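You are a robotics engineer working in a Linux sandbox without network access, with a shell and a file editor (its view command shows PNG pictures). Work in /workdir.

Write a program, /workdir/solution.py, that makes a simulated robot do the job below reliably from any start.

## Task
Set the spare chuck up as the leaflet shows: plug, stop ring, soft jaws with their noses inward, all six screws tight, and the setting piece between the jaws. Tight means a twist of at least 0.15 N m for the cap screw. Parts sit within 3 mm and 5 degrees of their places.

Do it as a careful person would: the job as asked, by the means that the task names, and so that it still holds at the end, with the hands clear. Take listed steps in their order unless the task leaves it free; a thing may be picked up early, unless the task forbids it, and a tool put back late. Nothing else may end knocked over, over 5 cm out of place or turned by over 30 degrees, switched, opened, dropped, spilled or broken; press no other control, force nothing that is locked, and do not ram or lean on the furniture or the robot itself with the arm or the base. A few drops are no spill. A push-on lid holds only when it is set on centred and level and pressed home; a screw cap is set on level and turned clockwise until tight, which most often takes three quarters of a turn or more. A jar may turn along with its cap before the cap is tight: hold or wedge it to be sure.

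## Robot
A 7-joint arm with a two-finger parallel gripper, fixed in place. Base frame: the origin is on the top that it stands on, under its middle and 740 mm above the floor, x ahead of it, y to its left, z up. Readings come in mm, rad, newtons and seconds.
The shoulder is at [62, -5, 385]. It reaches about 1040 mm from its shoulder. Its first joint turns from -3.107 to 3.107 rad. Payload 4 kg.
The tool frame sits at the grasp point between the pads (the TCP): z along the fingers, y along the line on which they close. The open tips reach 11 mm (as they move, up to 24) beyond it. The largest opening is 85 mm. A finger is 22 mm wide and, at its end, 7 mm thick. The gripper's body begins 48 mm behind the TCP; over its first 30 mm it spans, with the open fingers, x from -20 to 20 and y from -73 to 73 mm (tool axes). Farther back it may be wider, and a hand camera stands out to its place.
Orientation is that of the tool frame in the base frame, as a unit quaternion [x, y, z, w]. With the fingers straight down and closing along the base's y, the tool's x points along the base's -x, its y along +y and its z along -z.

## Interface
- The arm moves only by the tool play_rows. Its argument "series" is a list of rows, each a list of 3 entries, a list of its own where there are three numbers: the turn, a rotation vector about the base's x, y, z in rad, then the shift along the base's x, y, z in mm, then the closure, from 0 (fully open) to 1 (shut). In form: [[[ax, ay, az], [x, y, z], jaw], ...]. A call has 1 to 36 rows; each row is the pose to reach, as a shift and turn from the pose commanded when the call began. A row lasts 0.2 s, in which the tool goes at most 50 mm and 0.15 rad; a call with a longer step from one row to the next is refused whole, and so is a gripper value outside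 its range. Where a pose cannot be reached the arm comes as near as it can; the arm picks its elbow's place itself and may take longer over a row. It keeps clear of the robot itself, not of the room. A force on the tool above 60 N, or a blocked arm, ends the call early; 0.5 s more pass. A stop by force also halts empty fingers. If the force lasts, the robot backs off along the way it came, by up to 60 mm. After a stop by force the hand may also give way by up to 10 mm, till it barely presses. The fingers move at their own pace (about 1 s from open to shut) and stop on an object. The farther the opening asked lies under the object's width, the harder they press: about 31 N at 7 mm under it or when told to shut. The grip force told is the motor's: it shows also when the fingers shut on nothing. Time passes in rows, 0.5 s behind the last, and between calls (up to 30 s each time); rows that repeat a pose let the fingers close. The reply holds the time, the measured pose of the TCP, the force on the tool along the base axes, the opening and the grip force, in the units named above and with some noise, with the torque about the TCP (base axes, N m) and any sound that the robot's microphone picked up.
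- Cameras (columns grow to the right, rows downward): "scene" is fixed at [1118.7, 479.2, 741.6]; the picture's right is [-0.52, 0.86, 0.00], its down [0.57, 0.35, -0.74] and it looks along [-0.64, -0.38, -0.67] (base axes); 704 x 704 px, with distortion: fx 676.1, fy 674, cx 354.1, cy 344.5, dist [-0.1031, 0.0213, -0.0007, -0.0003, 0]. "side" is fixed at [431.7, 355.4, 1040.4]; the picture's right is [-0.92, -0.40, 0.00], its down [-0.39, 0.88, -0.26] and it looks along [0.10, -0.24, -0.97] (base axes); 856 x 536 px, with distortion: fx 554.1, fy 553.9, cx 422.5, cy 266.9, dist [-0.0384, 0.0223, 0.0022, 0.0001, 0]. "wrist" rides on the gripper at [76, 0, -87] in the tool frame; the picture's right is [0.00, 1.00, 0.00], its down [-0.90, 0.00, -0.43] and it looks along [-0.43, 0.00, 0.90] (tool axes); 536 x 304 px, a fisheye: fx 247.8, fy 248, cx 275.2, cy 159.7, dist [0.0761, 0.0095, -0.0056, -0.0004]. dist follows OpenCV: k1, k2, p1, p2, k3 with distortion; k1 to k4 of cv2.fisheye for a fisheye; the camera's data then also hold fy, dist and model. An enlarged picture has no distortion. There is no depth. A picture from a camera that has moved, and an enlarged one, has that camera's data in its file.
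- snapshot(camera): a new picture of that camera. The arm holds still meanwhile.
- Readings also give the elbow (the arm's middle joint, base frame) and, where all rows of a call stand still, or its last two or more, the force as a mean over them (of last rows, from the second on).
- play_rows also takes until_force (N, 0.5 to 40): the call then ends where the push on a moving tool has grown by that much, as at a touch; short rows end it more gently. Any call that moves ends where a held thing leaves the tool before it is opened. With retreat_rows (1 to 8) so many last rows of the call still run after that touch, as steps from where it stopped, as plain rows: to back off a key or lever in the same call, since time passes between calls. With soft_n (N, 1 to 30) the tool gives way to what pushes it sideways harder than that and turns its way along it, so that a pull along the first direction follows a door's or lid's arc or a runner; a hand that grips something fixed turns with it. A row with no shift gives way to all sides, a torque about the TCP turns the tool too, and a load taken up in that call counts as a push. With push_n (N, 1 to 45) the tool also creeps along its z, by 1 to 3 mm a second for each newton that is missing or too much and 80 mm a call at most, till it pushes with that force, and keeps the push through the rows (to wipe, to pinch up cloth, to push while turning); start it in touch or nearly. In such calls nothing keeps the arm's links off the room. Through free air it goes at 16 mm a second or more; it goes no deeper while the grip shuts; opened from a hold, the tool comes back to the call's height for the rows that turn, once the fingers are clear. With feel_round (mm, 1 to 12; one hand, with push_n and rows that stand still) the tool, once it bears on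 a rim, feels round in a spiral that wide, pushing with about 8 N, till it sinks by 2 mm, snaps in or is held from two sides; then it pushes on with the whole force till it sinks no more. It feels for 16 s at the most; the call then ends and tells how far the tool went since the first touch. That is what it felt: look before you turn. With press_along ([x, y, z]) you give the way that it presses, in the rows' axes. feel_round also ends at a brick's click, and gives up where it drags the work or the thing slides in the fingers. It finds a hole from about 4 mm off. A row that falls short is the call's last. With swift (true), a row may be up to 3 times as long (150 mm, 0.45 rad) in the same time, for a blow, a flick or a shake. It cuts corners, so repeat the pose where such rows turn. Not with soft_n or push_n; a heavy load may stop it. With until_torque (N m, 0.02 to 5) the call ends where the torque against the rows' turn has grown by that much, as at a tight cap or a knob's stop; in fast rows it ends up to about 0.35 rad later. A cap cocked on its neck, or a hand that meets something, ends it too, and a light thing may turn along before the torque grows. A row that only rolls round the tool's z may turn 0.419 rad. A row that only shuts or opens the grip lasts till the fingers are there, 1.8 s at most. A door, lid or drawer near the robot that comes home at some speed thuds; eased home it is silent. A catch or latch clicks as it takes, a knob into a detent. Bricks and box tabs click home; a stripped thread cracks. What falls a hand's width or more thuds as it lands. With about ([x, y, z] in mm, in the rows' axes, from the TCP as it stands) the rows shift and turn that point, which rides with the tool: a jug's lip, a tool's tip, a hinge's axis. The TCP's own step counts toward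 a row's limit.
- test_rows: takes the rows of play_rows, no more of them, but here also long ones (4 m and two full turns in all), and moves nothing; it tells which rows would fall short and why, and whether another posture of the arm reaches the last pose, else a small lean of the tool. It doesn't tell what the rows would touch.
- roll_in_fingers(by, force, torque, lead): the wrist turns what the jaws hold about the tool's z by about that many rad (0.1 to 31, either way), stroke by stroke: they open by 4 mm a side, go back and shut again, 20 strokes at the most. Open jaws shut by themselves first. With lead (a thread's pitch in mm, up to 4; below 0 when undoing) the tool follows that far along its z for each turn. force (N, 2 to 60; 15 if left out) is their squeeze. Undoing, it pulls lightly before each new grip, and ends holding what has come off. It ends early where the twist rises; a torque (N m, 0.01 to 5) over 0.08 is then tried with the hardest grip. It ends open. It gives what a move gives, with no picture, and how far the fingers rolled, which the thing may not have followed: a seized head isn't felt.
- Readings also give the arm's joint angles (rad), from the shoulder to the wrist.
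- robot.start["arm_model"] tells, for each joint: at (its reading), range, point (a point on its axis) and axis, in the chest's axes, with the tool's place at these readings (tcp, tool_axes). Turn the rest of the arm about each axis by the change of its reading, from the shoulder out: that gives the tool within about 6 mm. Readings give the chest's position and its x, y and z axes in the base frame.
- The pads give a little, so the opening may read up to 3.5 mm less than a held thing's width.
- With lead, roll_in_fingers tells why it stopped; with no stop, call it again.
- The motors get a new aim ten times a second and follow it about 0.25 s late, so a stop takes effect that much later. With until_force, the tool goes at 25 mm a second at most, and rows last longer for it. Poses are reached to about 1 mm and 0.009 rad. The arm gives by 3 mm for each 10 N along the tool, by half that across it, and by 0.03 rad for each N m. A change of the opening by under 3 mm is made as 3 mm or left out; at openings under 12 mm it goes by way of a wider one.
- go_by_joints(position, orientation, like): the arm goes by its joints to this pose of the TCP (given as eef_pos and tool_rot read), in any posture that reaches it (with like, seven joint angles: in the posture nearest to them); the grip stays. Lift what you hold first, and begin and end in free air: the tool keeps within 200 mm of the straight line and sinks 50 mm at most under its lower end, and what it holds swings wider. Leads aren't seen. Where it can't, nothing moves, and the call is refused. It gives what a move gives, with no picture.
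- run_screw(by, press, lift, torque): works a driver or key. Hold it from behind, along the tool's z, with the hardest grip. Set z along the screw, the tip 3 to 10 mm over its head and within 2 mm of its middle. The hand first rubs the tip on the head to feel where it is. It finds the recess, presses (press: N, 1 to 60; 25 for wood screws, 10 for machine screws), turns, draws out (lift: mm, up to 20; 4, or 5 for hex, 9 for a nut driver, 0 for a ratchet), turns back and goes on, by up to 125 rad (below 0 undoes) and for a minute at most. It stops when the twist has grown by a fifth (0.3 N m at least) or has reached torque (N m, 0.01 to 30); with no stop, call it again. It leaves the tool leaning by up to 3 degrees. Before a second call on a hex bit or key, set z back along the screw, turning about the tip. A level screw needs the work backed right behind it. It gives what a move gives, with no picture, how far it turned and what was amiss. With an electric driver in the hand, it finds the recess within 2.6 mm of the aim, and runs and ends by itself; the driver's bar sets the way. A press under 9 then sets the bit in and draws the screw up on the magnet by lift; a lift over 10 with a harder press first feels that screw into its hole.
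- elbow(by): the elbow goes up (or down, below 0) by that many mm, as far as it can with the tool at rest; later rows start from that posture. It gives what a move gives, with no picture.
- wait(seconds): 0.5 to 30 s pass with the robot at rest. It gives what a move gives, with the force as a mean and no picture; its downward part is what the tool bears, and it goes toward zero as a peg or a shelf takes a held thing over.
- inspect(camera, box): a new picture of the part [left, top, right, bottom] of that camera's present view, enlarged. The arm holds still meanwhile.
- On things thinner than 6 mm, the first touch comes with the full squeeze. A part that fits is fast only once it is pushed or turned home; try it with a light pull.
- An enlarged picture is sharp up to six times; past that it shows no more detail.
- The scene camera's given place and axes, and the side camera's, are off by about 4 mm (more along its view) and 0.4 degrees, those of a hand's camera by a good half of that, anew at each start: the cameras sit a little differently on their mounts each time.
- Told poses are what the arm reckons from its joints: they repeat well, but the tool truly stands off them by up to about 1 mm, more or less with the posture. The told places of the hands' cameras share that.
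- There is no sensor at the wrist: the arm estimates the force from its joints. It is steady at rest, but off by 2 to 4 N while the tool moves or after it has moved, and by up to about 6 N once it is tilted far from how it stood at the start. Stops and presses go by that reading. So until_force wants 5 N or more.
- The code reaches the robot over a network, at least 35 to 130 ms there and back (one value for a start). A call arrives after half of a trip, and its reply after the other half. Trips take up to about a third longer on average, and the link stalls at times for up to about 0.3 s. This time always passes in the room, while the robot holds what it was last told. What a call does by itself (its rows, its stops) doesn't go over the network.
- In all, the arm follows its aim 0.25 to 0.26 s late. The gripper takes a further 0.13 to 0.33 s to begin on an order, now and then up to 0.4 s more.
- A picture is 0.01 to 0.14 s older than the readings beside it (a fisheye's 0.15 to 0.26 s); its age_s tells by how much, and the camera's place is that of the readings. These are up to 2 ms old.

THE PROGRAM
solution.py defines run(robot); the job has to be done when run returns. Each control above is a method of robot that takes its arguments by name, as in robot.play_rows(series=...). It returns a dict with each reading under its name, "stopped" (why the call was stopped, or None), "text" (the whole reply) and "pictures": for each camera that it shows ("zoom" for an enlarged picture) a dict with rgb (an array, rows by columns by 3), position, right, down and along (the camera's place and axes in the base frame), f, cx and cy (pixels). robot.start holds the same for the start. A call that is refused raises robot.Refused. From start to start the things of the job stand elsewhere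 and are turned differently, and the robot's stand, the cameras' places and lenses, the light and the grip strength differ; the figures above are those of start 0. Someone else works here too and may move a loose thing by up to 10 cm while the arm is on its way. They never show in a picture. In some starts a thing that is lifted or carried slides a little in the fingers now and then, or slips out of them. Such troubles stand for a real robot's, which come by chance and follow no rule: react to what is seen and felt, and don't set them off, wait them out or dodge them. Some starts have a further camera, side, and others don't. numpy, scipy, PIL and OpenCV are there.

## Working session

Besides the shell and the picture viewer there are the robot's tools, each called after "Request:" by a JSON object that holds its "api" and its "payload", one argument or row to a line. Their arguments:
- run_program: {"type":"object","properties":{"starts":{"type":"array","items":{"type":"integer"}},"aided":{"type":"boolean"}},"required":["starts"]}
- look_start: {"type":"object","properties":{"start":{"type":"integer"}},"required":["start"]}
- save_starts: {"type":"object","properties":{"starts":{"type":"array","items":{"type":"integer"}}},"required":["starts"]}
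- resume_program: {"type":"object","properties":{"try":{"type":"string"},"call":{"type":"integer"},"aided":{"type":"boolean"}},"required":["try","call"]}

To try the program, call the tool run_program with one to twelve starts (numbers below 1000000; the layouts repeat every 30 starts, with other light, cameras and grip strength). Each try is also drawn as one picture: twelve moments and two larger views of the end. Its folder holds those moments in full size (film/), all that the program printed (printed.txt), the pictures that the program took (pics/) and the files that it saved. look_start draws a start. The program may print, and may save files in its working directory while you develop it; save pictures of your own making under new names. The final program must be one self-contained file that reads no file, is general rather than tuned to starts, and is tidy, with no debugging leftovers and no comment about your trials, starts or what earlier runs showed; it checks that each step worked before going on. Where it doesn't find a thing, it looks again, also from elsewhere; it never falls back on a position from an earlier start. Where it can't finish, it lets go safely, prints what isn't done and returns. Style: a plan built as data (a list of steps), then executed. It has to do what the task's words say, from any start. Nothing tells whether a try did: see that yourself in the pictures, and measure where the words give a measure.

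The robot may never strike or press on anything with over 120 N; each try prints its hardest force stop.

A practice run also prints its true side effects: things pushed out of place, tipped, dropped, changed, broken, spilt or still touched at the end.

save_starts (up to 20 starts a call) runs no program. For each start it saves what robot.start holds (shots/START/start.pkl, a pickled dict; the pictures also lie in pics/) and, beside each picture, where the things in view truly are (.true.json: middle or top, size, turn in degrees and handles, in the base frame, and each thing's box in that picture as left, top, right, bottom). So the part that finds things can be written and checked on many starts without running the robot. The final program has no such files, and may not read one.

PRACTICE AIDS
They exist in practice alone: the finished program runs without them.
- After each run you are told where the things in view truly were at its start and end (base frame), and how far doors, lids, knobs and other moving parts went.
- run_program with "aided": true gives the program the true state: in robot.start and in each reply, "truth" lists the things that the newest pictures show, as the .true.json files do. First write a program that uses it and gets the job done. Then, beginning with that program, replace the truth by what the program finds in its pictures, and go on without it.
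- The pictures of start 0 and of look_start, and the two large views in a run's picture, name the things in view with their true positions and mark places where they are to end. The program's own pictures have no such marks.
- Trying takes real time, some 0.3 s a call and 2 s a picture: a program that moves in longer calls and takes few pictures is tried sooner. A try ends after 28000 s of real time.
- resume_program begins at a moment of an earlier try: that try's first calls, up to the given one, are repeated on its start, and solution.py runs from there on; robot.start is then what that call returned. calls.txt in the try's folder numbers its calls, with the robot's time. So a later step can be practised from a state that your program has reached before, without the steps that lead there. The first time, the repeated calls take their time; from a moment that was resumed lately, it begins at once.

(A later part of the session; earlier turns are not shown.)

```bash
cd /workdir && cat src/f_planning.py
```

```text
# ---------------------------------------------------------------- what stands where, and how to take hold of it

STAND_OFF = 45.0                                   # from where the hand looks at a thing to where it grips it
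CARRYING_HEIGHT = 52.0                             # of a load's underside: just over the loose parts
HANDY_REACH = (280.0, 700.0)                       # distances from the shoulder between which a thing can be gripped any way
TILTS = [0] + [sign * degrees for degrees in (6, 12, 18, 24, 30, 38, 46, 54) for sign in (1, -1)]

# A way to hold a thing: the tool's pose in the thing's frame, the width gripped, the opening to come in with,
# and a rank that is higher for a poorer hold.
Hold = namedtuple("Hold", "tool width opening rank")

# Where a thing is to go, in which stance: it is guided over the last `entry` mm, let go `drop` mm over its place,
# and has to end within `play` mm of it. `turns` counts the turns about the vertical that are as good as this one.
Seat = namedtuple("Seat", "stance place turns entry drop play")


def variants(shape, place, turns):
    return [turned(place, 2 * np.pi * k / turns * Z, carry(place, shape.middle * Z)) for k in range(turns)]


@functools.cache
def holds(stance):
    """All ways to hold a thing that rests like this; the pads close level and may lean along their width."""
    found = []
    for (rank, grip), degrees in itertools.product(enumerate(stance.grips), TILTS):
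        if abs(degrees) > grip.lean:
            continue
        tilt = degrees * DEG
        sine, cosine = abs(np.sin(tilt)), np.cos(tilt)
        from_end = max((grip.depth - 11 * sine) / cosine, 0.6 * grip.depth)
        off_middle = np.sign(tilt) * (11 - (grip.depth - from_end * cosine) / max(sine, 1e-6))
        for way in grip.ways or np.arange(24) * 15 * DEG:
            axes = hand_axes(way - np.pi / 2, tilt)
            tool = pose(carry(stance.rest, grip.point) + axes @ (off_middle, 0, from_end - tip_reach(grip.width)), axes)
            opening = min(grip.width + (9 if grip.width < 15 else 14), 85)
            found.append(Hold(inverse(stance.rest) @ tool, grip.width, opening, 4 * rank))
    return found


def backed(tool, distance):
    return shifted(tool, -distance * tool[:3, 2])


def strain(linkage, tool):
    """How awkward a pose is for the arm; infinite where it is out of reach."""
    joints, tilt = linkage.posture(tool), angle_between(-Z, tool[:3, 2]) / DEG
    if joints is None or tilt > max(TILTS) + 3:
        return np.inf
    return tilt / (6 if tool[2, 0] > 0 else 8) + max(tilt - 38, 0) / 2 + 8 * max(0.6 - joints[3], joints[3] - 2.48, 0) + 0.3 * abs(joints[6]) + abs(joints[2])


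def crowding(linkage, stations, bodies, least=0.8):
    """How tight it is for the hand at these (pose, opening); infinite where it has less than the least room or does not reach."""
    hand = np.vstack([carry(tool, hand_points(opening)) for tool, opening in stations])
    room = clearance(hand, bodies, 10)
    if min(room, hand[:, 2].min()) < least or any(linkage.posture(tool) is None for tool, _ in stations[1:]):
        return np.inf
    return (10 - room) ** 2 / 25


def makeshift_holds(linkage, sighting, bodies):
    """Ways to hold a thing as it leans, good enough to bring it into the open; each is nudged to give the hand room."""
    place, outline = sighting.pose, sighting.stance.shape.points[::2]
    leeway = np.array([9, 1.8, 1, 12 * DEG, 20 * DEG, 14 * DEG])

    def hold(pinch, axes, nudge):
        shift, turn = np.split(nudge * leeway, 2)
        tool = pose(pinch.point, axes @ rot(turn)) @ pose(shift * (1, 1, pinch.spare) + (pinch.reach - tip_reach(pinch.width)) * Z)
        return Hold(tool, pinch.width, pinch.width + 8, 4 * nudge @ nudge)

    def shortfalls(nudge, pinch, axes):
        tool, width, opening, _ = hold(pinch, axes, nudge)
        hand = np.vstack([carry(place @ station, hand_points(jaws))
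                          for station, jaws in ((tool, width), *((backed(tool, back), opening) for back in (0, 15, STAND_OFF)))])
        own = clearances(carry(inverse(tool), outline), hand_bodies(opening), 2)
        return np.r_[2 - np.minimum(clearances(hand, bodies, 2), hand[:, 2]), 2 - own, 0.3 * nudge]

    starts = []
    for pinch in PINCHES[sighting.stance.name]:
        for closing in circle((0, 0, 0), 1, 18)[0] if pinch.axis is None else (pinch.axis, -pinch.axis):
            steepest = unit((place[2, :3] @ closing) * closing - place[2, :3])
            for along in (rot(degrees * DEG * closing) @ steepest for degrees in range(-48, 49, 16)):
                start = pinch, np.c_[np.cross(closing, along), closing, along]
                tool = hold(*start, np.zeros(6)).tool
                if strain(linkage, place @ tool) < np.inf and clearance(carry(inverse(tool), outline), hand_bodies(pinch.width + 2)) > 0:
                    starts.append(start)
    starts.sort(key=lambda start: shortfalls(np.zeros(6), *start).max())
    return [hold(*start, least_squares(shortfalls, -0.1 * np.eye(6)[2], args=start, bounds=(-1, (1, 1, 0, 1, 1, 1)), max_nfev=15).x)
            for start in starts[:30]]


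def cheapest(options, rough_cost, further_cost):
    """The option with the least sum of two costs, or None; the second is only worked out where it can matter."""
    best, least = None, np.inf
    for cost, option in sorted(((rough_cost(option), option) for option in options), key=lambda entry: entry[0]):
        if cost >= least:
            break
        cost += further_cost(option)
        if cost < least:
            best, least = option, cost
    return best


def best_variant(linkage, seat, hold, bodies, least=-0.5):
    """The turn of the seat that is handiest with this hold and leaves the hand the least room, or None."""
    def tool(place, height):
        return shifted(place, (seat.drop + height) * Z) @ hold.tool

    return cheapest(variants(seat.stance.shape, seat.place, seat.turns), lambda place: strain(linkage, tool(place, 0)), lambda place: crowding(
        linkage, [(tool(place, 0), hold.width), (tool(place, 0), hold.width + 7), (tool(place, STAND_OFF), hold.width + 7)], bodies, least))


def reluctance(tool, failed):
    """What it costs to try a pose that is like some that have failed."""
    failures = sum(distance < 30 and angle < 20 * DEG for distance, angle in (gap(tool, other) for other in failed))
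    return (0, 3, 10, np.inf)[min(failures, 3)]


def choose_hold(linkage, sighting, seats, bodies, near, failed=(), makeshift=False):
    """The first of the seats that some hold serves: the thing's pose, the handiest such hold and that seat, or None.

    Holds that are turned like the pose `near` are preferred, and those like the `failed` poses are shunned.
    """
    stance, places = sighting.stance, [sighting.pose]
    if stance.quarters and stance.turns == 2 and not makeshift:
        places.append(sighting.pose @ stance.shape.half_turn)
    options = list(itertools.product(places, makeshift_holds(linkage, sighting, bodies) if makeshift else holds(stance)))
    tools = [place @ hold.tool for place, hold in options]
    ranks = [hold.rank + strain(linkage, tool) + 0.5 * min(gap(tool, near)[1], 1) + reluctance(tool, failed)
             for tool, (_, hold) in zip(tools, options)]

    @functools.cache
    def taking(at):
        tool, hold = tools[at], options[at][1]
        return crowding(linkage, [(tool, hold.opening), (tool, hold.width), (backed(tool, 15), hold.opening),
                                  (backed(tool, STAND_OFF), hold.opening), (shifted(tool, 40 * Z), hold.width)], bodies)

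    def placing(at, seat):
        hold = options[at][1]
        place = best_variant(linkage, seat, hold, bodies, 0.8) if taking(at) < np.inf else None
        return np.inf if place is None else 0.4 * strain(linkage, shifted(place, seat.drop * Z) @ hold.tool)

    usable = [at for at in np.argsort(ranks) if ranks[at] < np.inf]
    for seat in seats if any(taking(at) < np.inf for at in usable) else ():
        best = cheapest(usable, ranks.__getitem__, lambda at: taking(at) + placing(at, seat))
        if best is not None:
            return (*options[best], seat)
    return None


def choose_push(linkage, sighting, bodies, failed):
    """Where the shut fingers start and end a push that brings a thing out into the open, or None."""
    shape = sighting.stance.shape
    points, middle = carry(sighting.pose, shape.points[::3]), carry(sighting.pose, shape.middle)
    floor, surroundings = points[:, 2].min(), grid(X, Y, shape.radius + 14, 4)
    room = clearance(points + 2 * Z, bodies, 0) - 1.5

    def frees(angle, length):
        ground = terrain(middle + length * towards(angle) + surroundings, bodies)
        path = np.vstack([points + share * length * towards(angle) + 2 * Z for share in np.linspace(0, 1, 9)])
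        return np.ptp(ground) < 2 and clearance(path, bodies) > room

    def ends(push):
        (angle, length), turn, tilt, aside = push
        way, axes = towards(angle), hand_axes(angle + turn * DEG, tilt * DEG)
        tips = box((-11, -7, tip_reach(0) - 12), (11, 7, tip_reach(0))) @ axes.T
        ahead, beside = (points - middle) @ way, np.abs((points - middle) @ np.cross(Z, way) - aside)
        start = middle + (ahead[beside < max(13, beside.min() + 1)].min() - (tips @ way).max() - 3) * way + aside * np.cross(Z, way)
        start[2] = floor + 2.5 - tips[:, 2].min()
        return pose(start, axes), pose(start + length * way, axes)

    def effort(push):
        (angle, length), _, _, aside = push
        reach = np.linalg.norm((middle + length * towards(angle) - linkage.shoulder)[:2])
        return length / 6 + abs(aside) / 3 + max(HANDY_REACH[0] - reach, reach - HANDY_REACH[1], 0) / 2

    def tightness(push):
        first, last = ends(push)
        stations = [between(first, last, share) for share in np.linspace(0, 1, 7)]
        stations += [backed(tool, distance) for tool in (first, last) for distance in (15, STAND_OFF)]
        return strain(linkage, first) + 3 * reluctance(first, failed) + 3 * crowding(linkage, [(tool, 0) for tool in stations], bodies)

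    moves = [(degrees * DEG, length) for degrees in range(0, 360, 10) for length in (25, 40, 60, 85, 120) if frees(degrees * DEG, length)]
    push = cheapest(itertools.product(moves, (0, 90, 180, 270), (0, 18, -18, 36, -36), (0, 5, -5, 9, -9)), effort, tightness)
    return push and ends(push)


def among(sighting, others):
    return any(sighting is other for other in others)


class Bench:
    """What is known of the things on the bench. Its frame lies under the chuck, with y towards the front edge."""

    def __init__(self, frame):
        self.frame = frame
        self.fixed = [Solid(corners) for corners in ROBOT_STAND]
        self.margins = []                          # room that the hand keeps out of, though a thing may lie there
        self.fitted, self.loose = [], []
        self.in_holes = []                         # the screws and the key, as they stand in their holders
        self.mistakes = []                         # sightings that a closer look or a grip did not bear out

    def bodies(self, without=()):
        others = [seen for seen in self.fitted + self.loose if not among(seen, without)]
        return self.fixed + [body for seen in others for body in seen.stance.shape.bodies(seen.pose)]

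    def obstacles(self, without=()):
        return self.bodies(without) + self.margins

    def known(self, name):
        """The sightings of things with this name: first what lies in the way on the chuck, then the surest."""
        return sorted((seen for seen in self.loose if seen.stance.name == name), key=lambda seen: (anchor(seen)[2] < FACE, -seen.score))

    def on_bench(self, point):
        x, y, _ = carry(inverse(self.frame), point)
        return abs(x) < 520 and -245 < y < 270

    def is_news(self, view, sighting):
        """Whether a sighting lies on the bench, and not on the line of sight of a like thing that is known already."""
        point = anchor(sighting)
        return self.on_bench(point) and all(
            np.linalg.norm(view.project(anchor(seen)) - view.project(point)) > seen.stance.half.min() * view.scale(point)
            for seen in self.fitted + self.loose if seen.stance.name == sighting.stance.name)

    def doubts(self, sighting):
        """How often a like sighting has proved wrong."""
        return sum(seen.stance is sighting.stance and np.linalg.norm(anchor(seen) - anchor(sighting)) < 12 for seen in self.mistakes)

    def free_holes(self, name):
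        """The places in the thing's holder in which none is known to stand."""
        bodies = self.bodies()
        return [hole for hole in self.in_holes if hole.stance.name == name and clearance(anchor(hole)[None], bodies) > 0]

    def forget(self, sighting):
        self.loose = [seen for seen in self.loose if seen is not sighting]

    def note(self, sighting):
        """Takes in a sighting, unless a surer one fills its place."""
        def covers(one, other):
            top = carry(inverse(footing(other.stance, other.pose)) @ footing(one.stance, one.pose), one.stance.top)
            return (np.abs(top[:, :2]) < 0.8 * other.stance.half).all(axis=1).any()

        def piled(one, other):
            if other.score > 1 and one.stance.name != other.stance.name and one.stance in (KEY_IN_STAND, SCREW_IN_BLOCK):
                return True
            return max(one.score, other.score) > 1 and min(one.score, other.score) > 0.45 and apart(one.pose, other.pose) > 14

        rivals = [seen for seen in self.loose if (covers(seen, sighting) or covers(sighting, seen)) and not piled(seen, sighting)]
        if all(seen.score < sighting.score for seen in rivals):
            self.loose = [seen for seen in self.loose if not among(seen, rivals)] + [sighting]

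    def scan(self, view, stances):
        """Notes the things that a wide picture shows on the bench."""
        for stance in stances:
            for sighting in sightings(view, stance, self.frame[:3, 3], 600, self.bodies(without=self.known(stance.name))):
                middle = carry(sighting.pose, stance.shape.middle)
                if sighting.score > 0.42 and self.on_bench(middle) and clearance(middle[None], self.fixed) > 2:
                    self.note(sighting)

    def free_spots(self, sighting, linkage):
        """Places, well apart, with room to put a thing down and grip it anew, the handiest first."""
        bodies, room = self.obstacles(without=[sighting]), sighting.stance.shape.radius + 25
        spots = [carry(self.frame, (x, y, 0)) for x in range(-340, 341, 40) for y in range(-120, 121, 40)]
        rooms = [clearance(spot + np.array([5 * Z, 60 * Z]), bodies, room + 40) for spot in spots]
        costs = [abs(np.linalg.norm((spot - linkage.shoulder)[:2]) - 560) + 0.3 * np.linalg.norm(spot - anchor(sighting)) - 2 * free
                 for spot, free in zip(spots, rooms)]
        chosen = []
        for at in np.argsort(costs):
            if rooms[at] > room and all(np.linalg.norm(spots[at] - other) > 70 for other in chosen):
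                chosen.append(spots[at])
        return chosen

    def advances(self, sighting, seat, linkage):
        """Places that bring a thing on: free spots where it stands a quarter turn more upright, or else its seat."""
        stances = [stance for stance in stances_of(sighting.stance.name) if stance.quarters == sighting.stance.quarters - 1]
        if not stances:
            return [seat, seat._replace(drop=seat.drop + 7)] if seat.entry > seat.drop + 10 else [seat]
        return [Seat(stance, level(*spot) @ stance.rest, 24, drop, drop, 8)
                for drop, spot, stance in itertools.product((0, 6, 12), self.free_spots(sighting, linkage)[:3], stances)]

    def clearings(self, sighting, linkage):
        """Free spots to which a thing may be moved as it lies, to be gripped anew."""
        stances = stances_of(sighting.stance.name)
        stance = sighting.stance if sighting.stance in stances else stances[0]
        for drop, spot, aside in itertools.product((0, 6), self.free_spots(sighting, linkage)[:3], (60, -60, 0, 100, -100, 180)):
            yaw = heading(linkage.shoulder - spot) - heading(stance.rest[:3, 2]) + aside * DEG
            yield Seat(stance, level(*spot, yaw) @ stance.rest, 1, drop, drop, 8)

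    def open_places(self, sighting, linkage):
        """Free spots on which a thing may be let go just as it leans."""
        corners = carry(sighting.pose, sighting.stance.shape.corners)
        foot = (*corners[:, :2].mean(axis=0), corners[:, 2].min())
        return [Seat(sighting.stance, shifted(sighting.pose, spot - foot), 24, drop, drop, 8)
                for drop, spot in itertools.product((1, 6), self.free_spots(sighting, linkage)[:3])]

    def route(self, start, end, radius, linkage):
        """Up to two places by which to carry a load, so that it is over bare bench for as much of the way as may be."""
        bodies, footprint = self.obstacles(), np.vstack([np.zeros(3), circle((0, 0, 0), radius, 6)[0]])

        def risk(first, last):
            points = sweep(first, last, linkage.shoulder, 10)
            uneven = np.ptp(terrain(points[:, None] + footprint, bodies), axis=1)
            return (3 + np.minimum(uneven, 30) + 30 * (carry(inverse(self.frame), points)[:, 1] > FRONT_MARGIN)).sum()

        start, end = start * (1, 1, 0), end * (1, 1, 0)
        feet = [foot for reach in (80, 115, 150) for foot in circle(end, reach, 12)[0]
                if terrain(circle(foot, radius + 20, 16)[0], bodies).max() < 15]
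        routes = [[foot] if not aside else [(start + foot) / 2 + aside * np.cross(Z, unit(foot - start)), foot]
                  for foot in feet for aside in (0, 45, -45, 90, -90)]
        return min([[], *routes], key=lambda route: 15 * len(route) + sum(map(risk, [start, *route], [*route, end]))
                   + (200 if not route and terrain(end, bodies) > CARRYING_HEIGHT else 0))
```

```bash
cd /workdir && cat src/h_job.py
```

```text
# ---------------------------------------------------------------- the job

HEAD_LOOSE, HEAD_TIGHT = 111.3, 105.7              # heights of a screw's head, dropped in and tight
SOCKET, PITCH = 4.4, 1.25
PASSING_HEIGHT = 130.0                             # of the key's tip, as it crosses the screws
STROKE = 246.5 * DEG                               # four flats of the socket and the key's play in it
PROOF = 36 * DEG                                   # a tight screw stops the key again within this turn
SUNK = 1.7                                         # a tip that stops less than this over the socket's floor is in it
PHASES = np.array([0, 10, 20, 30, -10, -20]) * DEG
NUDGES = 0.9 * np.array([X, Y, -X, -Y])
TIGHTENING_TORQUE = 0.4
SLACK = 5 * DEG                                    # a turn back that stays within the key's play in the socket
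MOST_SLIDE = 9.0                                   # a key that has slid further in the fingers is taken anew


class Job(Handler):
    """The steps of the plan."""

    def __init__(self, robot):
        super().__init__(robot)
        self.chuck = None
        self.asides = itertools.cycle((0, 0.3, -0.3))
        self.key_sighted = False
        self.floors = {}                           # the heights of the sockets' floors, as last felt

    def wide_views(self):
        """The newest pictures of the fixed cameras."""
        return [self.arm.view(self.arm.cameras[camera], camera) for camera in self.arm.corrections]

    def look_again(self):
        """Draws the hand back to another place and takes new pictures with the fixed cameras."""
        arm = self.arm
        self.withdraw(330)
        bearing = heading(self.home[:3, 3] - arm.linkage.shoulder) + next(self.asides)
        self.travel(pose(arm.linkage.shoulder + 340 * towards(bearing) + 90 * Z, hand_axes(bearing + np.pi)))
        arm.renew_pictures()
        if self.chuck is not None:
            self.correct_cameras()

    def spot(self, stance):
        """The pose of a fixture, from the wide picture that shows it best."""
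        fixed = self.bench.fixed
        found = [seen for view in self.wide_views() for seen in sightings(view, stance, self.bench.frame[:3, 3], 600, fixed)
                 if seen.score > 0.2 and clearance(carry(seen.pose, [stance.shape.middle]), fixed) > 10]
        if not found:
            raise Trouble(f"the {stance.name} is not in sight")
        return max(found, key=lambda seen: seen.score).pose

    def find_bench(self):
        """Tells from the chuck's plate and the leaflet behind it how the bench lies."""
        bench, views = self.bench, self.wide_views()
        bench.fixed = bench.fixed[:len(ROBOT_STAND)]
        pairs = [[pin_down(view, stance, footing(CHUCK_BODY, seen.pose), 10) for stance in (WHOLE_CHUCK, BASE_PLATE)]
                 for view in views for seen in sightings(view, CHUCK_BODY, np.zeros(3), 1000, bench.fixed)[:3]]
        chuck, plate = max(pairs, key=lambda pair: pair[0].quality + pair[1].quality, default=[Fit(None, 0.0)] * 2)
        if chuck.quality + plate.quality < 1:
            raise Trouble("the chuck is not in sight")
        middle = chuck.pose[:3, 3] * (1, 1, 0)
        leaflet = best_fit(find_leaflet(view, middle) for view in views)
        if leaflet.quality < 0.25:
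            raise Trouble("the leaflet is not in sight")
        front = max((*plate.pose[:3, :2].T, *-plate.pose[:3, :2].T), key=lambda way: way @ (middle - carry(leaflet.pose, 100 * Y)))
        bench.frame = level(*middle, heading(front) - np.pi / 2)
        bench.margins = [LEAFLET.at(leaflet.pose)]
        bench.fixed += [LEAFLET.at(leaflet.pose @ pose(LEAFLET_DOUBT * Y)), *(body.at(bench.frame) for body in BACKDROP)]

    def measure_chuck(self):
        """Finds the chuck, then measures it and the place of the hand's camera from four sides."""
        arm, bench = self.arm, self.bench
        self.find_bench()
        foot, views, places = bench.frame, [], []
        for bearing in sorted((-60, -140, -220, -300), reverse=arm.joints[6] > 0):
            self.travel(pose(foot[:3, 3] + 175 * Z, hand_axes(heading(foot[:3, 3] - arm.linkage.shoulder) + bearing * DEG)))
            views.append(arm.look(foot[:3, 3] + 75 * Z, 100))
            if not places:
                foot = footing(CHUCK_BODY, pin_down(views[0], CHUCK_BODY, foot, 36).pose)
            places.append(pin_down(views[-1], WHOLE_CHUCK, foot, 14, turning=not places).pose)
            foot = footing(WHOLE_CHUCK, places[0])
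        chuck, mount, quality = calibrate(views, places, arm.mount)
        if quality < 0.55:
            raise Trouble("the chuck could not be measured")
        self.chuck, arm.mount, bench.frame[:2, 3] = chuck, mount, chuck[:2, 3]
        bench.fixed += CHUCK.bodies(chuck) + PLATE.bodies(bench.frame)[:1]
        self.correct_cameras()

    def correct_cameras(self):
        """Sets the places of the fixed cameras right by the measured chuck."""
        for camera, view in zip(self.arm.corrections, self.wide_views()):
            fit = pin_down(view, WHOLE_CHUCK, footing(WHOLE_CHUCK, self.chuck), 28, turning=False)
            if fit.quality > FAIR_FIT:
                self.arm.corrections[camera] += (self.chuck - fit.pose)[:3, 3]

    def measure_holder(self, stance, content, holes, *margins):
        """Measures the screw block or the key's stand from close by, and notes what should stand in its holes."""
        def contents(place):
            return [Sighting(content, place @ level(*hole, 0) @ content.rest, 0.9) for hole in holes]

        bench, rough = self.bench, self.spot(stance)
        self.overlook(rough[:3, 3] + 20 * Z, 280)
        screens = [body for seen in contents(rough) for body in content.shape.bodies(seen.pose)]
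        fit = pin_down(self.close_look(Sighting(stance, rough, 1)), stance, rough, 14, screens)
        if fit.quality < 0.4:
            raise Trouble(f"the {stance.name} could not be measured")
        standing = contents(fit.pose)
        bench.fixed += stance.shape.bodies(fit.pose)
        bench.margins += [margin.at(fit.pose) for margin in margins]
        bench.in_holes += standing
        bench.loose += standing

    def find_parts(self):
        for view in self.wide_views():
            self.bench.scan(view, AS_LAID_OUT)

    def count_parts(self, name, count):
        """Looks from above, for as long as fewer such things are known than the job takes."""
        for point in self.lookouts(name):
            if len(self.bench.known(name)) < count:
                self.search(name, point, 340)
        if len(self.bench.known(name)) < count:
            raise NotFound(f"a {name} is missing")

    def fit_part(self, seat):
        seat = self.fetch(seat.stance.name, seat._replace(place=self.chuck @ seat.place))
        self.confirm(seat, self.set_down(seat))

    def start_afresh(self):
        """Puts aside a thing that would not go in, so that its place can be searched for what is in the way."""
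        if self.load:
            place = self.held[:3, 3]
            self.put_aside()
            self.astray = place

    @property
    def key_seat(self):
        place = next(hole.pose for hole in self.bench.in_holes if hole.stance is KEY_IN_STAND)
        return Seat(KEY_IN_STAND, place, 1, 34, 0, 17)

    def key_at(self, tip, yaw):
        """The tool's pose that holds the key upright with its tip there."""
        return level(*tip, yaw) @ self.load.hold.tool

    def stow_key(self, seat):
        """Puts the key in its stand, to be taken anew."""
        self.key_sighted = False
        self.bench.note(Sighting(KEY_IN_STAND, self.set_down(seat), 2))

    def take_key(self):
        """Gets the key into the fingers from its stand, unless it is there, and makes sure where its tip is."""
        while not self.load or self.load.stance is not KEY_IN_STAND:
            self.key_sighted = False
            seat = self.fetch("key", self.key_seat._replace(turns=24))
            if self.load.stance is not KEY_IN_STAND:
                self.stow_key(seat)
        if not self.key_sighted:
            self.sight_key()
            self.key_sighted, self.tried = True, []

    def sight_key(self):
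        """Measures how the key lies in the fingers: from the side, half a turn apart, so that the camera's errors cancel."""
        arm, here, bodies = self.arm, self.held[:3, 3], self.bench.bodies()
        eye = camera_pose(arm.cameras["scene"])[:3, 3]

        def poses(tip, aside):
            yaw = heading(eye - tip) + np.pi / 2 + aside * DEG
            return sorted((self.key_at(tip, yaw + half) for half in (0, np.pi)), key=lambda tool: gap(tool, arm.aim)[1])

        for tip in (np.array([*here[:2], terrain(circle(here, 20)[0], bodies).max() + 18]), carry(self.chuck, 135 * Z)):
            aside = cheapest((0, 25, -25), lambda aside: abs(aside) / 6, lambda aside: sum(strain(arm.linkage, tool) for tool in poses(tip, aside)))
            measured = []
            for tool in poses(tip, aside) if aside is not None else ():
                self.travel(tool)
                view = arm.look(carry(self.held, 55 * Z), 75, "scene")
                view.screens = hand_screens(arm.opening, arm.tool)
                fit = fit_in_fingers(view, KEY, self.held, arm.tool)
                if fit.quality > 0.35:
                    measured.append(inverse(fit.pose) @ arm.tool)
            if len(measured) == 2:
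                self.correct_hold(between(*measured, 0.5))
                return
        raise Trouble("the key cannot be made out in the fingers")

    def lower_key(self, point, yaw, passing, hover, depth):
        """Brings the key's tip over a point, at least at a passing height, and gives how far over the point it touches."""
        arm = self.arm
        passing = max(passing, self.held[2, 3])
        lifted, over = shifted(arm.aim, (passing - self.held[2, 3]) * Z), self.key_at((*point[:2], passing), yaw)
        self.expect_free(arm.move(lifted, lifted, over, self.key_at(point + hover * Z, yaw), rests=1))
        touched = arm.feel_to(self.key_at(point - depth * Z, yaw), force=6, speed=15)
        self.check_grip()
        if not touched:
            raise Trouble("the key's tip meets nothing")
        return self.held[2, 3] - point[2]

    def touch_off(self, ledge, yaw):
        """Measures how far the key stands out of the fingers, by a touch on the chuck's face."""
        further = self.lower_key(ledge, yaw, PASSING_HEIGHT, 22, 12)
        self.expect_free(self.arm.move(shifted(self.arm.aim, (PASSING_HEIGHT - FACE) * Z)))
        if further > 14:
            raise Trouble("the key has shifted in the fingers")
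        self.correct_hold(level(0, 0, further) @ self.load.hold.tool)

    def tap(self, floor, yaw):
        """Lowers the key into a socket with its floor there; gives how far over that the tip was stopped."""
        passing = max(floor[2] + SOCKET, JAW_TOP) + 3
        return self.lower_key(floor, yaw, passing, passing - floor[2], 5)

    def engage(self, floor, yaw, ledge, in_step):
        """Taps until the key sinks into the socket; gives the place of its tip and its yaw there."""
        height = self.tap(floor, yaw) if in_step else np.inf
        if height < SUNK:
            return floor + height * Z, yaw
        for phases in (PHASES, PHASES + 5 * DEG) * 3:
            self.touch_off(ledge, yaw)
            heights = []
            for nudge, phase in [*((0, phase) for phase in phases), *((nudge, 0) for nudge in NUDGES)]:
                heights.append(self.tap(floor + nudge, yaw + phase))
                if heights[-1] < SUNK:
                    return floor + nudge + heights[-1] * Z, yaw + phase
                if heights[-1] > SOCKET + 1.6:
                    break
            else:
                nudged = heights[-len(NUDGES):]
                if np.ptp(nudged) > 0.8:
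                    floor = floor + 0.7 * NUDGES[np.argmin(nudged)]
                else:
                    self.sight_key()
                    self.bring(self.key_at((*ledge[:2], PASSING_HEIGHT), yaw))
        raise Trouble("the key does not find the socket")

    def turn_key(self, floor, yaw, start, end, step):
        """Turns the key in the socket from one angle towards another; gives the angle reached and whether the twist rose."""
        def at(turn):
            return self.key_at(floor - PITCH * turn / (2 * np.pi) * Z, yaw - turn)

        turns = np.linspace(start, end, 1 + round((end - start) / step))[1:]
        stopped = self.arm.play([at(turn) for turn in turns], until_torque=TIGHTENING_TORQUE)
        self.check_grip()
        if stopped:
            end = (yaw - heading(self.held[:3, 0]) + 0.5) % (2 * np.pi) - 0.5 - SLACK
            self.expect_free(self.arm.move(at(end), rests=1))
        return end, bool(stopped)

    def drive(self, spot, ledge):
        """Turns a screw in, stroke by stroke, until it is tight or the key has slid too far; tells whether it is tight.

        It is tight when the twist rises twice running with its head down on the jaw.
        """
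        arm, in_step, self.key_sighted = self.arm, False, False
        floor = carry(self.chuck, (*spot, self.floors.get(spot, HEAD_LOOSE - SOCKET)))
        yaw = heading(floor - arm.linkage.shoulder) + np.pi - heading(-self.load.hold.tool[:3, 0]) + 100 * DEG
        self.bring(self.key_at((*ledge[:2], PASSING_HEIGHT), yaw))
        for stroke in range(14):
            floor, yaw = self.engage(floor, yaw, ledge, in_step)
            if stroke > 3 and floor[2] > JAW_TOP - 1.2:
                break
            turn, stiff = self.turn_key(floor, yaw, 0, STROKE, 8.2 * DEG)
            in_step = not stiff
            if stiff:
                turn, stiff = self.turn_key(floor, yaw, turn, turn + PROOF, 4 * DEG)
            floor[2] = self.floors[spot] = floor[2] - PITCH * turn / (2 * np.pi)
            tight = stiff and floor[2] < HEAD_TIGHT - SOCKET + 1.2
            if tight or (self.load.hold.tool - holds(KEY_IN_STAND)[0].tool)[2, 3] > MOST_SLIDE:
                self.expect_free(arm.move(shifted(arm.aim, 28 * Z), speed=60))
                self.key_sighted = True
                return tight
            back = [self.key_at(floor + (SOCKET + 3) * Z, yaw - left) for left in np.arange(0, turn, 8.2 * DEG)[::-1]]
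            self.expect_free(arm.play([shifted(arm.aim, (SOCKET + 3) * Z)] * 2 + back))
        raise Trouble("the screw does not get tight")

    def tighten(self, spot, ledge):
        for _ in range(8):
            self.take_key()
            if self.drive(spot, carry(self.chuck, ledge)):
                return
            self.stow_key(self.key_seat._replace(turns=24))
        raise Trouble("the key keeps sliding in the fingers")

    def return_key(self):
        self.take_key()
        self.key_sighted = False
        fits = best_variant(self.arm.linkage, self.key_seat, self.load.hold, self.bench.obstacles()) is not None
        seat = self.key_seat if fits else self.key_seat._replace(turns=2)
        self.confirm(seat, self.set_down(seat))

    def withdraw(self, height=200):
        clear = self.raised(self.arm.aim, height)
        self.travel(self.home if clear is None else clear)

    def let_go(self):
        """Lowers what the fingers hold until it touches, and opens them."""
        arm, (stance, hold) = self.arm, self.load
        with contextlib.suppress(Trouble):
            arm.feel_to(shifted(arm.aim, -carry(self.held, stance.shape.corners)[:, 2].min() * Z))
        self.load = None
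        arm.grip(hold.opening)

    def give_up(self):
        """Puts down what the fingers hold, in the best way that works, and takes the hand clear."""
        with contextlib.suppress(*SETBACKS):
            if self.load and self.load.stance is KEY_IN_STAND:
                self.set_down(self.key_seat._replace(turns=2))
        for release in (self.put_aside, self.let_go):
            with contextlib.suppress(*SETBACKS):
                if self.load:
                    release()
        with contextlib.suppress(*SETBACKS):
            self.withdraw()


PIECE_UP, RING_UP, JAW_UP, PLUG_UP = AS_LAID_OUT
JAW_PLACES = [level(0, 0, 0, third) @ level(JAW_RADIUS, 0, MASTER_TOP) for third in THIRDS]
SCREW_SPOTS = [(tuple(carry(place, (x, 0, 0))[:2]), 44 * towards(third + np.pi / 3) + FACE * Z)
               for place, third in zip(JAW_PLACES, THIRDS) for x in JAW_HOLES]

# A step that does not work is tried again, after its `remedy` if it has one.
Step = namedtuple("Step", "what action arguments remedy", defaults=[(), None])
PLAN = [
    Step("measure the chuck", Job.measure_chuck, [], Job.look_again),
    Step("measure the screw block", Job.measure_holder, [SCREW_BLOCK, SCREW_IN_BLOCK, BLOCK_HOLES, BLOCK_MARGIN], Job.look_again),
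    Step("measure the key's stand", Job.measure_holder, [STAND, KEY_IN_STAND, [(0, 0)]], Job.look_again),
    Step("find the parts", Job.find_parts),
    *[Step(f"make sure of the {name}", Job.count_parts, [name, count])
      for name, count in (("plug", 1), ("stop ring", 1), ("soft jaw", 3), ("setting piece", 1))],
    Step("put the plug in the bore", Job.fit_part, [Seat(PLUG_UP, level(0, 0, 54), 24, 16, 0, 2.5)], Job.start_afresh),
    Step("put the stop ring on the plug", Job.fit_part, [Seat(RING_UP, level(0, 0, FACE), 24, 14, 5, 2.5)], Job.start_afresh),
    *[Step(f"set soft jaw {number}, nose inward", Job.fit_part, [Seat(JAW_UP, place, 1, 3, 0, 1.7)], Job.start_afresh)
      for number, place in enumerate(JAW_PLACES, 1)],
    *[Step(f"put in screw {number}", Job.fit_part, [Seat(SCREW_IN_BLOCK, level(*spot, HEAD_LOOSE - 33), 24, 29, 7, 3)], Job.start_afresh)
      for number, (spot, _) in enumerate(SCREW_SPOTS, 1)],
    Step("take the key", Job.take_key),
    *[Step(f"tighten screw {number}", Job.tighten, spots) for number, spots in enumerate(SCREW_SPOTS, 1)],
    Step("put the key back in its stand", Job.return_key),
    Step("put the setting piece between the jaws", Job.fit_part, [Seat(PIECE_UP, level(0, 0, 86), 24, 21, 0, 2.5)], Job.start_afresh),
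    Step("take the hand clear", Job.withdraw),
]
TRIES, FULL_SEARCHES = 10, 3                       # the most for one step


def carry_out(job, step):
    """Tries a step until it works; tells whether it did."""
    searches = 0
    for attempt in range(TRIES):
        try:
            if attempt and step.remedy:
                step.remedy(job)
            step.action(job, *step.arguments)
            return True
        except SETBACKS as setback:
            print(f"Trying to {step.what}: {setback}.")
            searches += isinstance(setback, NotFound)
            if searches == FULL_SEARCHES:
                break
    return False


def run(robot):
    job = Job(robot)
    for index, step in enumerate(PLAN):
        if not carry_out(job, step):
            job.give_up()
            print("Not done:", "; ".join(left.what for left in PLAN[index:]))
            return
    print("The chuck is set up.")
```

```bash
cd /workdir && cat src/d_arm.py; sed -n '41,119p' src/a_geometry.py
```

```text
# ---------------------------------------------------------------- the arm

FINGERS_DOWN = np.diag([-1.0, 1.0, -1.0])
POLE, POLE_GAP = np.array([-50, 165, 0]), 130.0    # the pole on the robot's stand, and how far the links keep from its axis
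ROBOT_STAND = [box((-112, -127, 66), (112, 217, 102)), lathe((112, 0), (112, 70), sides=16),
               lathe((52, 100), (52, 440), sides=12) + (60, 0, 0), lathe((55, 100), (55, 1200), sides=12) + POLE]


def tip_reach(opening):
    """How far the finger tips stand beyond the TCP; they swing on links of 57 mm."""
    return np.sqrt(57.15 ** 2 - (opening / 2 - 5) ** 2) - 32.7


def hand_axes(yaw, tilt=0.0):
    """Fingers down and the camera looking along yaw; a tilt leans the fingers to the camera's side."""
    return rot(yaw * Z) @ FINGERS_DOWN @ rot(tilt * Y)


def skin(low, high, spacing):
    """Points on the faces of a box."""
    ticks = [np.linspace(a, b, int(np.ceil(abs(b - a) / spacing)) + 1) for a, b in zip(low, high)]
    points = np.array(list(itertools.product(*ticks)))
    return points[((points == low) | (points == high)).any(axis=1)]


HAND_BODY = np.vstack([skin((-20, -73, -80), (20, 73, -48), 16), skin((-44, -24, -115), (-20, 24, -70), 14),
                       skin((64, -15, -120), (100, 15, -82), 13), skin((30, -48, -175), (74, 48, -140), 16),
                       lathe(*[(41, z) for z in range(-92, -210, -14)], sides=16),
                       lathe(*[(52, z) for z in range(-210, -340, -30)], sides=12)])
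PAD = np.vstack([skin((-11, 0, -18), (11, 7, 0), 5.5), skin((-12, 0, -38), (12, 12, -22), 8)])
KNUCKLE = skin((-19, 2, -62), (19, 31, -41), 12)


def hand_points(opening):
    """Points all over the hand, in the tool frame."""
    finger = np.vstack([PAD, KNUCKLE]) + (0, opening / 2, tip_reach(opening))
    return np.vstack([finger, finger * (1, -1, 1), HAND_BODY])


@functools.cache
def hand_bodies(opening):
    """The fingers and the palm, in the tool frame."""
    finger = np.vstack([box((-11.5, 0.1, -38), (11.5, 7.5, 0.5)), box((-13, 3, -50), (13, 14, -30))]) + (0, opening / 2, tip_reach(opening))
    return [Solid(corners) for corners in (finger, finger * (1, -1, 1), box((-20, -73, -110), (20, 73, -48)))]


def hand_screens(opening, tool):
    return [body.at(tool) for body in hand_bodies(opening)]


class Linkage:
    """The arm as shoulder, elbow and wrist, for planning."""

    def __init__(self, start):
        model = start["arm_model"]
        points = np.array(model["point"])
        self.shoulder = start["chest position"] + points[0] * (1, 1, 0) + points[1] * Z
        self.upper, self.fore, self.hand = (np.linalg.norm(b - a) for a, b in
                                            ((points[1], points[3]), (points[3], points[5]), (points[5], model["tcp"])))
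        self.low, self.high = np.array(model["range"]).T

    def links(self, joints):
        """The elbow and the wrist, from the shoulder, and the forearm's axes."""
        upper = Rotation.from_euler("ZY", joints[:2]).as_matrix()
        fore = upper @ Rotation.from_euler("ZY", (-joints[2], joints[3])).as_matrix()
        return self.upper * upper[:, 2], self.upper * upper[:, 2] + self.fore * fore[:, 2], fore

    def forward(self, joints):
        _, wrist, fore = self.links(joints)
        hand = fore @ Rotation.from_euler("ZYZ", (-joints[4], joints[5], np.pi - joints[6])).as_matrix()
        return pose(self.shoulder + wrist + self.hand * hand[:, 2], hand)

    def pole_gap(self, elbow, wrist):
        shares = np.arange(1, 9)[:, None] / 8
        links = self.shoulder + np.vstack([shares * elbow, elbow + shares * (wrist - elbow)])
        return np.linalg.norm((links - POLE)[:, :2], axis=1).min()

    def follow(self, joints, tool):
        """The joint angles nearest to these that give the pose."""
        def misses(trial):
            reached = self.forward(trial)
            return np.r_[(reached - tool)[:3, 3], 300 * rotvec(reached[:3, :3] @ tool[:3, :3].T), 10 * (trial - joints)]

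        return least_squares(misses, joints, max_nfev=12).x

    def posture(self, tool, spare=3.0):
        """Joint angles for the pose with the elbow as nearly on top as may be, or None if it is out of reach."""
        wrist = tool[:3, 3] - self.hand * tool[:3, 2] - self.shoulder
        span = np.linalg.norm(wrist)
        longest, shortest = (np.hypot(self.upper + self.fore * np.cos(bend), self.fore * np.sin(bend))
                             for bend in (self.low[3], self.high[3]))
        if not shortest + spare < span < longest - spare:
            return None
        bend = np.arccos((span ** 2 - self.upper ** 2 - self.fore ** 2) / (2 * self.upper * self.fore))
        lift = np.arctan2(self.fore * np.sin(bend), self.upper + self.fore * np.cos(bend))
        on_top = rot(lift * unit(np.cross(wrist, Z))) @ unit(wrist)
        for swivel in (0, 0.25, -0.25, 0.5, -0.5):
            elbow = rot(swivel * unit(wrist)) @ on_top
            if self.pole_gap(self.upper * elbow, wrist) < POLE_GAP:
                continue
            first = heading(elbow), angle_between(Z, elbow)
            upper = Rotation.from_euler("ZY", first).as_matrix()
            third = -heading(upper.T @ (wrist - self.upper * elbow))
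            rest = (upper @ Rotation.from_euler("ZY", (-third, bend)).as_matrix()).T @ tool[:3, :3]
            fifth, sixth = heading(rest[:, 2]), angle_between(Z, rest[:, 2])
            if abs(fifth) > np.pi / 2:
                fifth, sixth = wrap(fifth + np.pi), -sixth
            last = heading((Rotation.from_euler("ZY", (fifth, sixth)).as_matrix().T @ rest)[:, 0])
            joints = np.array([*first, third, bend, -fifth, sixth, wrap(np.pi - last)])
            margin = np.array([0.1, 0.1, 0.1, 0, 0.1, 0.1, 0.2])
            if (joints > self.low + margin).all() and (joints < self.high - margin).all():
                return joints
        return None


class Arm:
    """Moves to absolute poses and takes pictures."""

    def __init__(self, robot):
        self.robot = robot
        self.linkage = Linkage(robot.start)
        self.cameras = dict(robot.start["pictures"])
        self.take(robot.start)
        self.aim = self.tool
        self.mount = self.told_mount = inverse(self.tool) @ camera_pose(self.cameras["wrist"])
        self.closure = 1 - min(self.opening / 85, 1)
        self.corrections = {camera: np.zeros(3) for camera in self.cameras if camera != "wrist"}

    def take(self, reading):
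        self.reading = reading
        self.tool = pose(reading["eef_pos"], Rotation.from_quat(reading["tool_rot"]).as_matrix())
        self.joints = np.array(reading["joint angles"])
        self.opening = reading["grip_width"]
        self.settled = False

    def call(self, control, aim, **arguments):
        """Runs a control; the aim is the pose that it leaves commanded. Gives the reason if it was stopped."""
        try:
            self.take(getattr(self.robot, control)(**arguments))
        except self.robot.Refused as refusal:
            raise Trouble(f"the robot refused {control}: {refusal}") from None
        self.aim = self.tool if self.reading["stopped"] else aim
        return self.reading["stopped"]

    def play(self, poses, rests=0, **options):
        """Goes through the poses, one to a row, and stays at the last one for some more rows."""
        poses = poses + poses[-1:] * rests
        for first in range(0, len(poses), 36):
            part, rows, turn = poses[first:first + 36], [], np.zeros(3)
            for frame in part:
                short = rotvec(frame[:3, :3] @ self.aim[:3, :3].T)
                turn = min(short, short - 2 * np.pi * unit(short), key=lambda way: np.linalg.norm(way - turn))
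                rows.append([turn.tolist(), (frame[:3, 3] - self.aim[:3, 3]).tolist(), self.closure])
            stopped = self.call("play_rows", part[-1], series=rows, **options)
            if stopped:
                return stopped
        self.settled = rests > 0
        return None

    def move(self, *goals, speed=150, **options):
        """Goes straight from each pose to the next."""
        poses = []
        for start, goal in zip((self.aim, *goals), goals):
            distance, angle = gap(start, goal)
            count = int(np.ceil(max(distance / (0.2 * speed), angle / 0.1, 1)))
            poses += [between(start, goal, row / count) for row in range(1, count + 1)]
        return self.play(poses, **options)

    def feel_to(self, *goals, force=8, speed=25):
        """Goes slowly, up to a touch on the last stretch; tells whether there was one."""
        start, goal = (self.aim, *goals)[-2:]
        stopped = self.move(*goals, speed=speed, until_force=force)
        if stopped:
            way = goal[:3, 3] - start[:3, 3]
            on_line = between(start, goal, (self.tool[:3, 3] - start[:3, 3]) @ way / (way @ way))
            if gap(on_line, self.tool)[0] < 1.5:
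                self.aim = on_line
        return bool(stopped)

    def swing_to(self, goal, joints):
        """Goes by the joints; where the robot refuses that, it feels its way along the same curve."""
        quaternion = Rotation.from_matrix(goal[:3, :3]).as_quat()
        with contextlib.suppress(Trouble):
            return self.call("go_by_joints", goal, position=goal[:3, 3].tolist(), orientation=quaternion.tolist(), like=joints.tolist())
        way = np.linspace(self.joints, joints, 2 + int(12 * np.abs(joints - self.joints).max()))[1:-1]
        return self.move(*map(self.linkage.forward, way), goal, until_force=18)

    def grip(self, opening):
        self.closure = float(np.clip(1 - opening / 85, 0, 1))
        self.call("play_rows", self.aim, series=[[[0, 0, 0], [0, 0, 0], self.closure]])
        self.settled = True

    def rest(self):
        self.call("wait", self.aim, seconds=0.5)
        self.settled = True

    def view(self, picture, camera):
        """The picture with the best known pose of its camera."""
        view = View(picture)
        if camera == "wrist":
            view.tool = self.tool = pose(self.tool[:3, 3], view.pose[:3, :3] @ self.told_mount[:3, :3].T)
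            view.pose, view.screens = self.tool @ self.mount, hand_screens(self.opening, self.tool)
        else:
            view.pose = shifted(view.pose, self.corrections[camera])
        return view

    def renew_pictures(self):
        for camera in self.corrections:
            self.cameras[camera] = self.robot.snapshot(camera=camera)["pictures"][camera]

    def look(self, point, radius, camera="wrist"):
        """An enlarged picture of a ball round the point, or of the nearest place that the camera sees."""
        picture = self.cameras[camera]
        if not self.settled:
            self.rest()
        frame = self.tool @ self.mount if camera == "wrist" else shifted(camera_pose(picture), self.corrections[camera])
        local, size = carry(inverse(frame), point), np.array(picture["rgb"].shape[1::-1])
        pixel = np.clip(raw_pixels(picture, local)[0], 0, size)
        half = max(picture["f"] * np.arctan2(radius, np.linalg.norm(local)), 30)
        edges = *np.maximum(pixel - half, 0), *np.minimum(pixel + half, size)
        return self.view(self.robot.inspect(camera=camera, box=[int(edge) for edge in edges])["pictures"]["zoom"], camera)


def calibrate(views, places, mount):
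    """Fits the chuck's pose and the true place of the hand's camera to pictures from several sides.

    `places` are the poses in which each picture by itself shows the chuck.
    """
    freedom = np.array([20, 20, 0.02, 0.004, 0.004, 0.5, 3, 3, 3, 0.006, 0.006, 0.006])
    change, first = np.zeros(12), places[0]

    def apply(by):
        true_mount = mount @ pose(by[6:9], rot(by[9:]))
        for view in views:
            view.pose = view.tool @ true_mount
        return shifted(turned(first, by[3:6], carry(first, FACE * Z)), by[:3]), true_mount

    def misses(by):
        chuck = apply(by)[0]
        return np.concatenate([((view.project(carry(chuck, points[found])) - pixels[found]) * normals[found]).sum(axis=1)
                               / view.scale(carry(chuck, FACE * Z)) for view, points, pixels, normals, found in matches])

    for reach, softness in ((2.5, 3.0), (2.0, 0.5), (1.2, 0.3), (0.8, 0.2), (0.8, 0.2)):
        matches = []
        for view, place in zip(views, places):
            points, tangents = CHUCK.visible(place, view.eye)
            matches.append((view, points, *view.nearest_edges(carry(place, points), tangents @ place[:3, :3].T, reach)))
        change = least_squares(lambda by: np.append(softened(misses(by), softness), 0.4 * by / freedom), change,
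                               x_scale=[1, 1, 1, 0.01, 0.01, 0.01] * 2, max_nfev=15).x
        places = [apply(change)[0]] * len(views)
    quality = (np.abs(misses(change)) < 0.4).sum() / sum(len(match[1]) for match in matches)
    return (*apply(change), quality)
def rotvec(matrix):
    return Rotation.from_matrix(matrix).as_rotvec()


def pose(place=(0, 0, 0), axes=np.eye(3)):
    result = np.eye(4)
    result[:3, :3], result[:3, 3] = axes, place
    return result


def level(x, y, z, yaw=0.0):
    return pose((x, y, z), rot(yaw * Z))


def inverse(frame):
    return pose(-frame[:3, :3].T @ frame[:3, 3], frame[:3, :3].T)


def carry(frame, points):
    return np.asarray(points, float) @ frame[:3, :3].T + frame[:3, 3]


def shifted(frame, shift):
    return pose(frame[:3, 3] + shift, frame[:3, :3])


def turned(frame, vector, pivot):
    """The frame turned by a rotation vector about a point."""
    turn = rot(vector)
    return pose(pivot + turn @ (frame[:3, 3] - pivot), turn @ frame[:3, :3])


def between(start, end, share):
    """The pose that lies this share of the way from one pose to another."""
    turn = rotvec(end[:3, :3] @ start[:3, :3].T)
    return pose(start[:3, 3] + share * (end[:3, 3] - start[:3, 3]), rot(share * turn) @ start[:3, :3])


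def gap(start, end):
    """The distance and the angle between two poses."""
    return np.linalg.norm(end[:3, 3] - start[:3, 3]), np.linalg.norm(rotvec(end[:3, :3] @ start[:3, :3].T))


def unit(vector):
    return vector / np.maximum(np.linalg.norm(vector, axis=-1, keepdims=True), 1e-12)


def wrap(angle):
    return (angle + np.pi) % (2 * np.pi) - np.pi


def heading(vector):
    return np.arctan2(vector[1], vector[0])


def towards(angle):
    return np.array([np.cos(angle), np.sin(angle), 0.0])


def swing(start, end):
    """The shortest rotation vector that takes one direction to another."""
    axis = np.cross(start, end)
    return unit(axis) * np.arctan2(np.linalg.norm(axis), np.dot(start, end))


def angle_between(a, b):
    return np.arctan2(np.linalg.norm(np.cross(a, b)), np.dot(a, b))


def apart(a, b):
    """The level distance between two poses."""
    return np.linalg.norm(a[:2, 3] - b[:2, 3])


def box(low, high):
    return np.array(list(itertools.product(*zip(low, high))), float)


def prism(outline, *heights):
```

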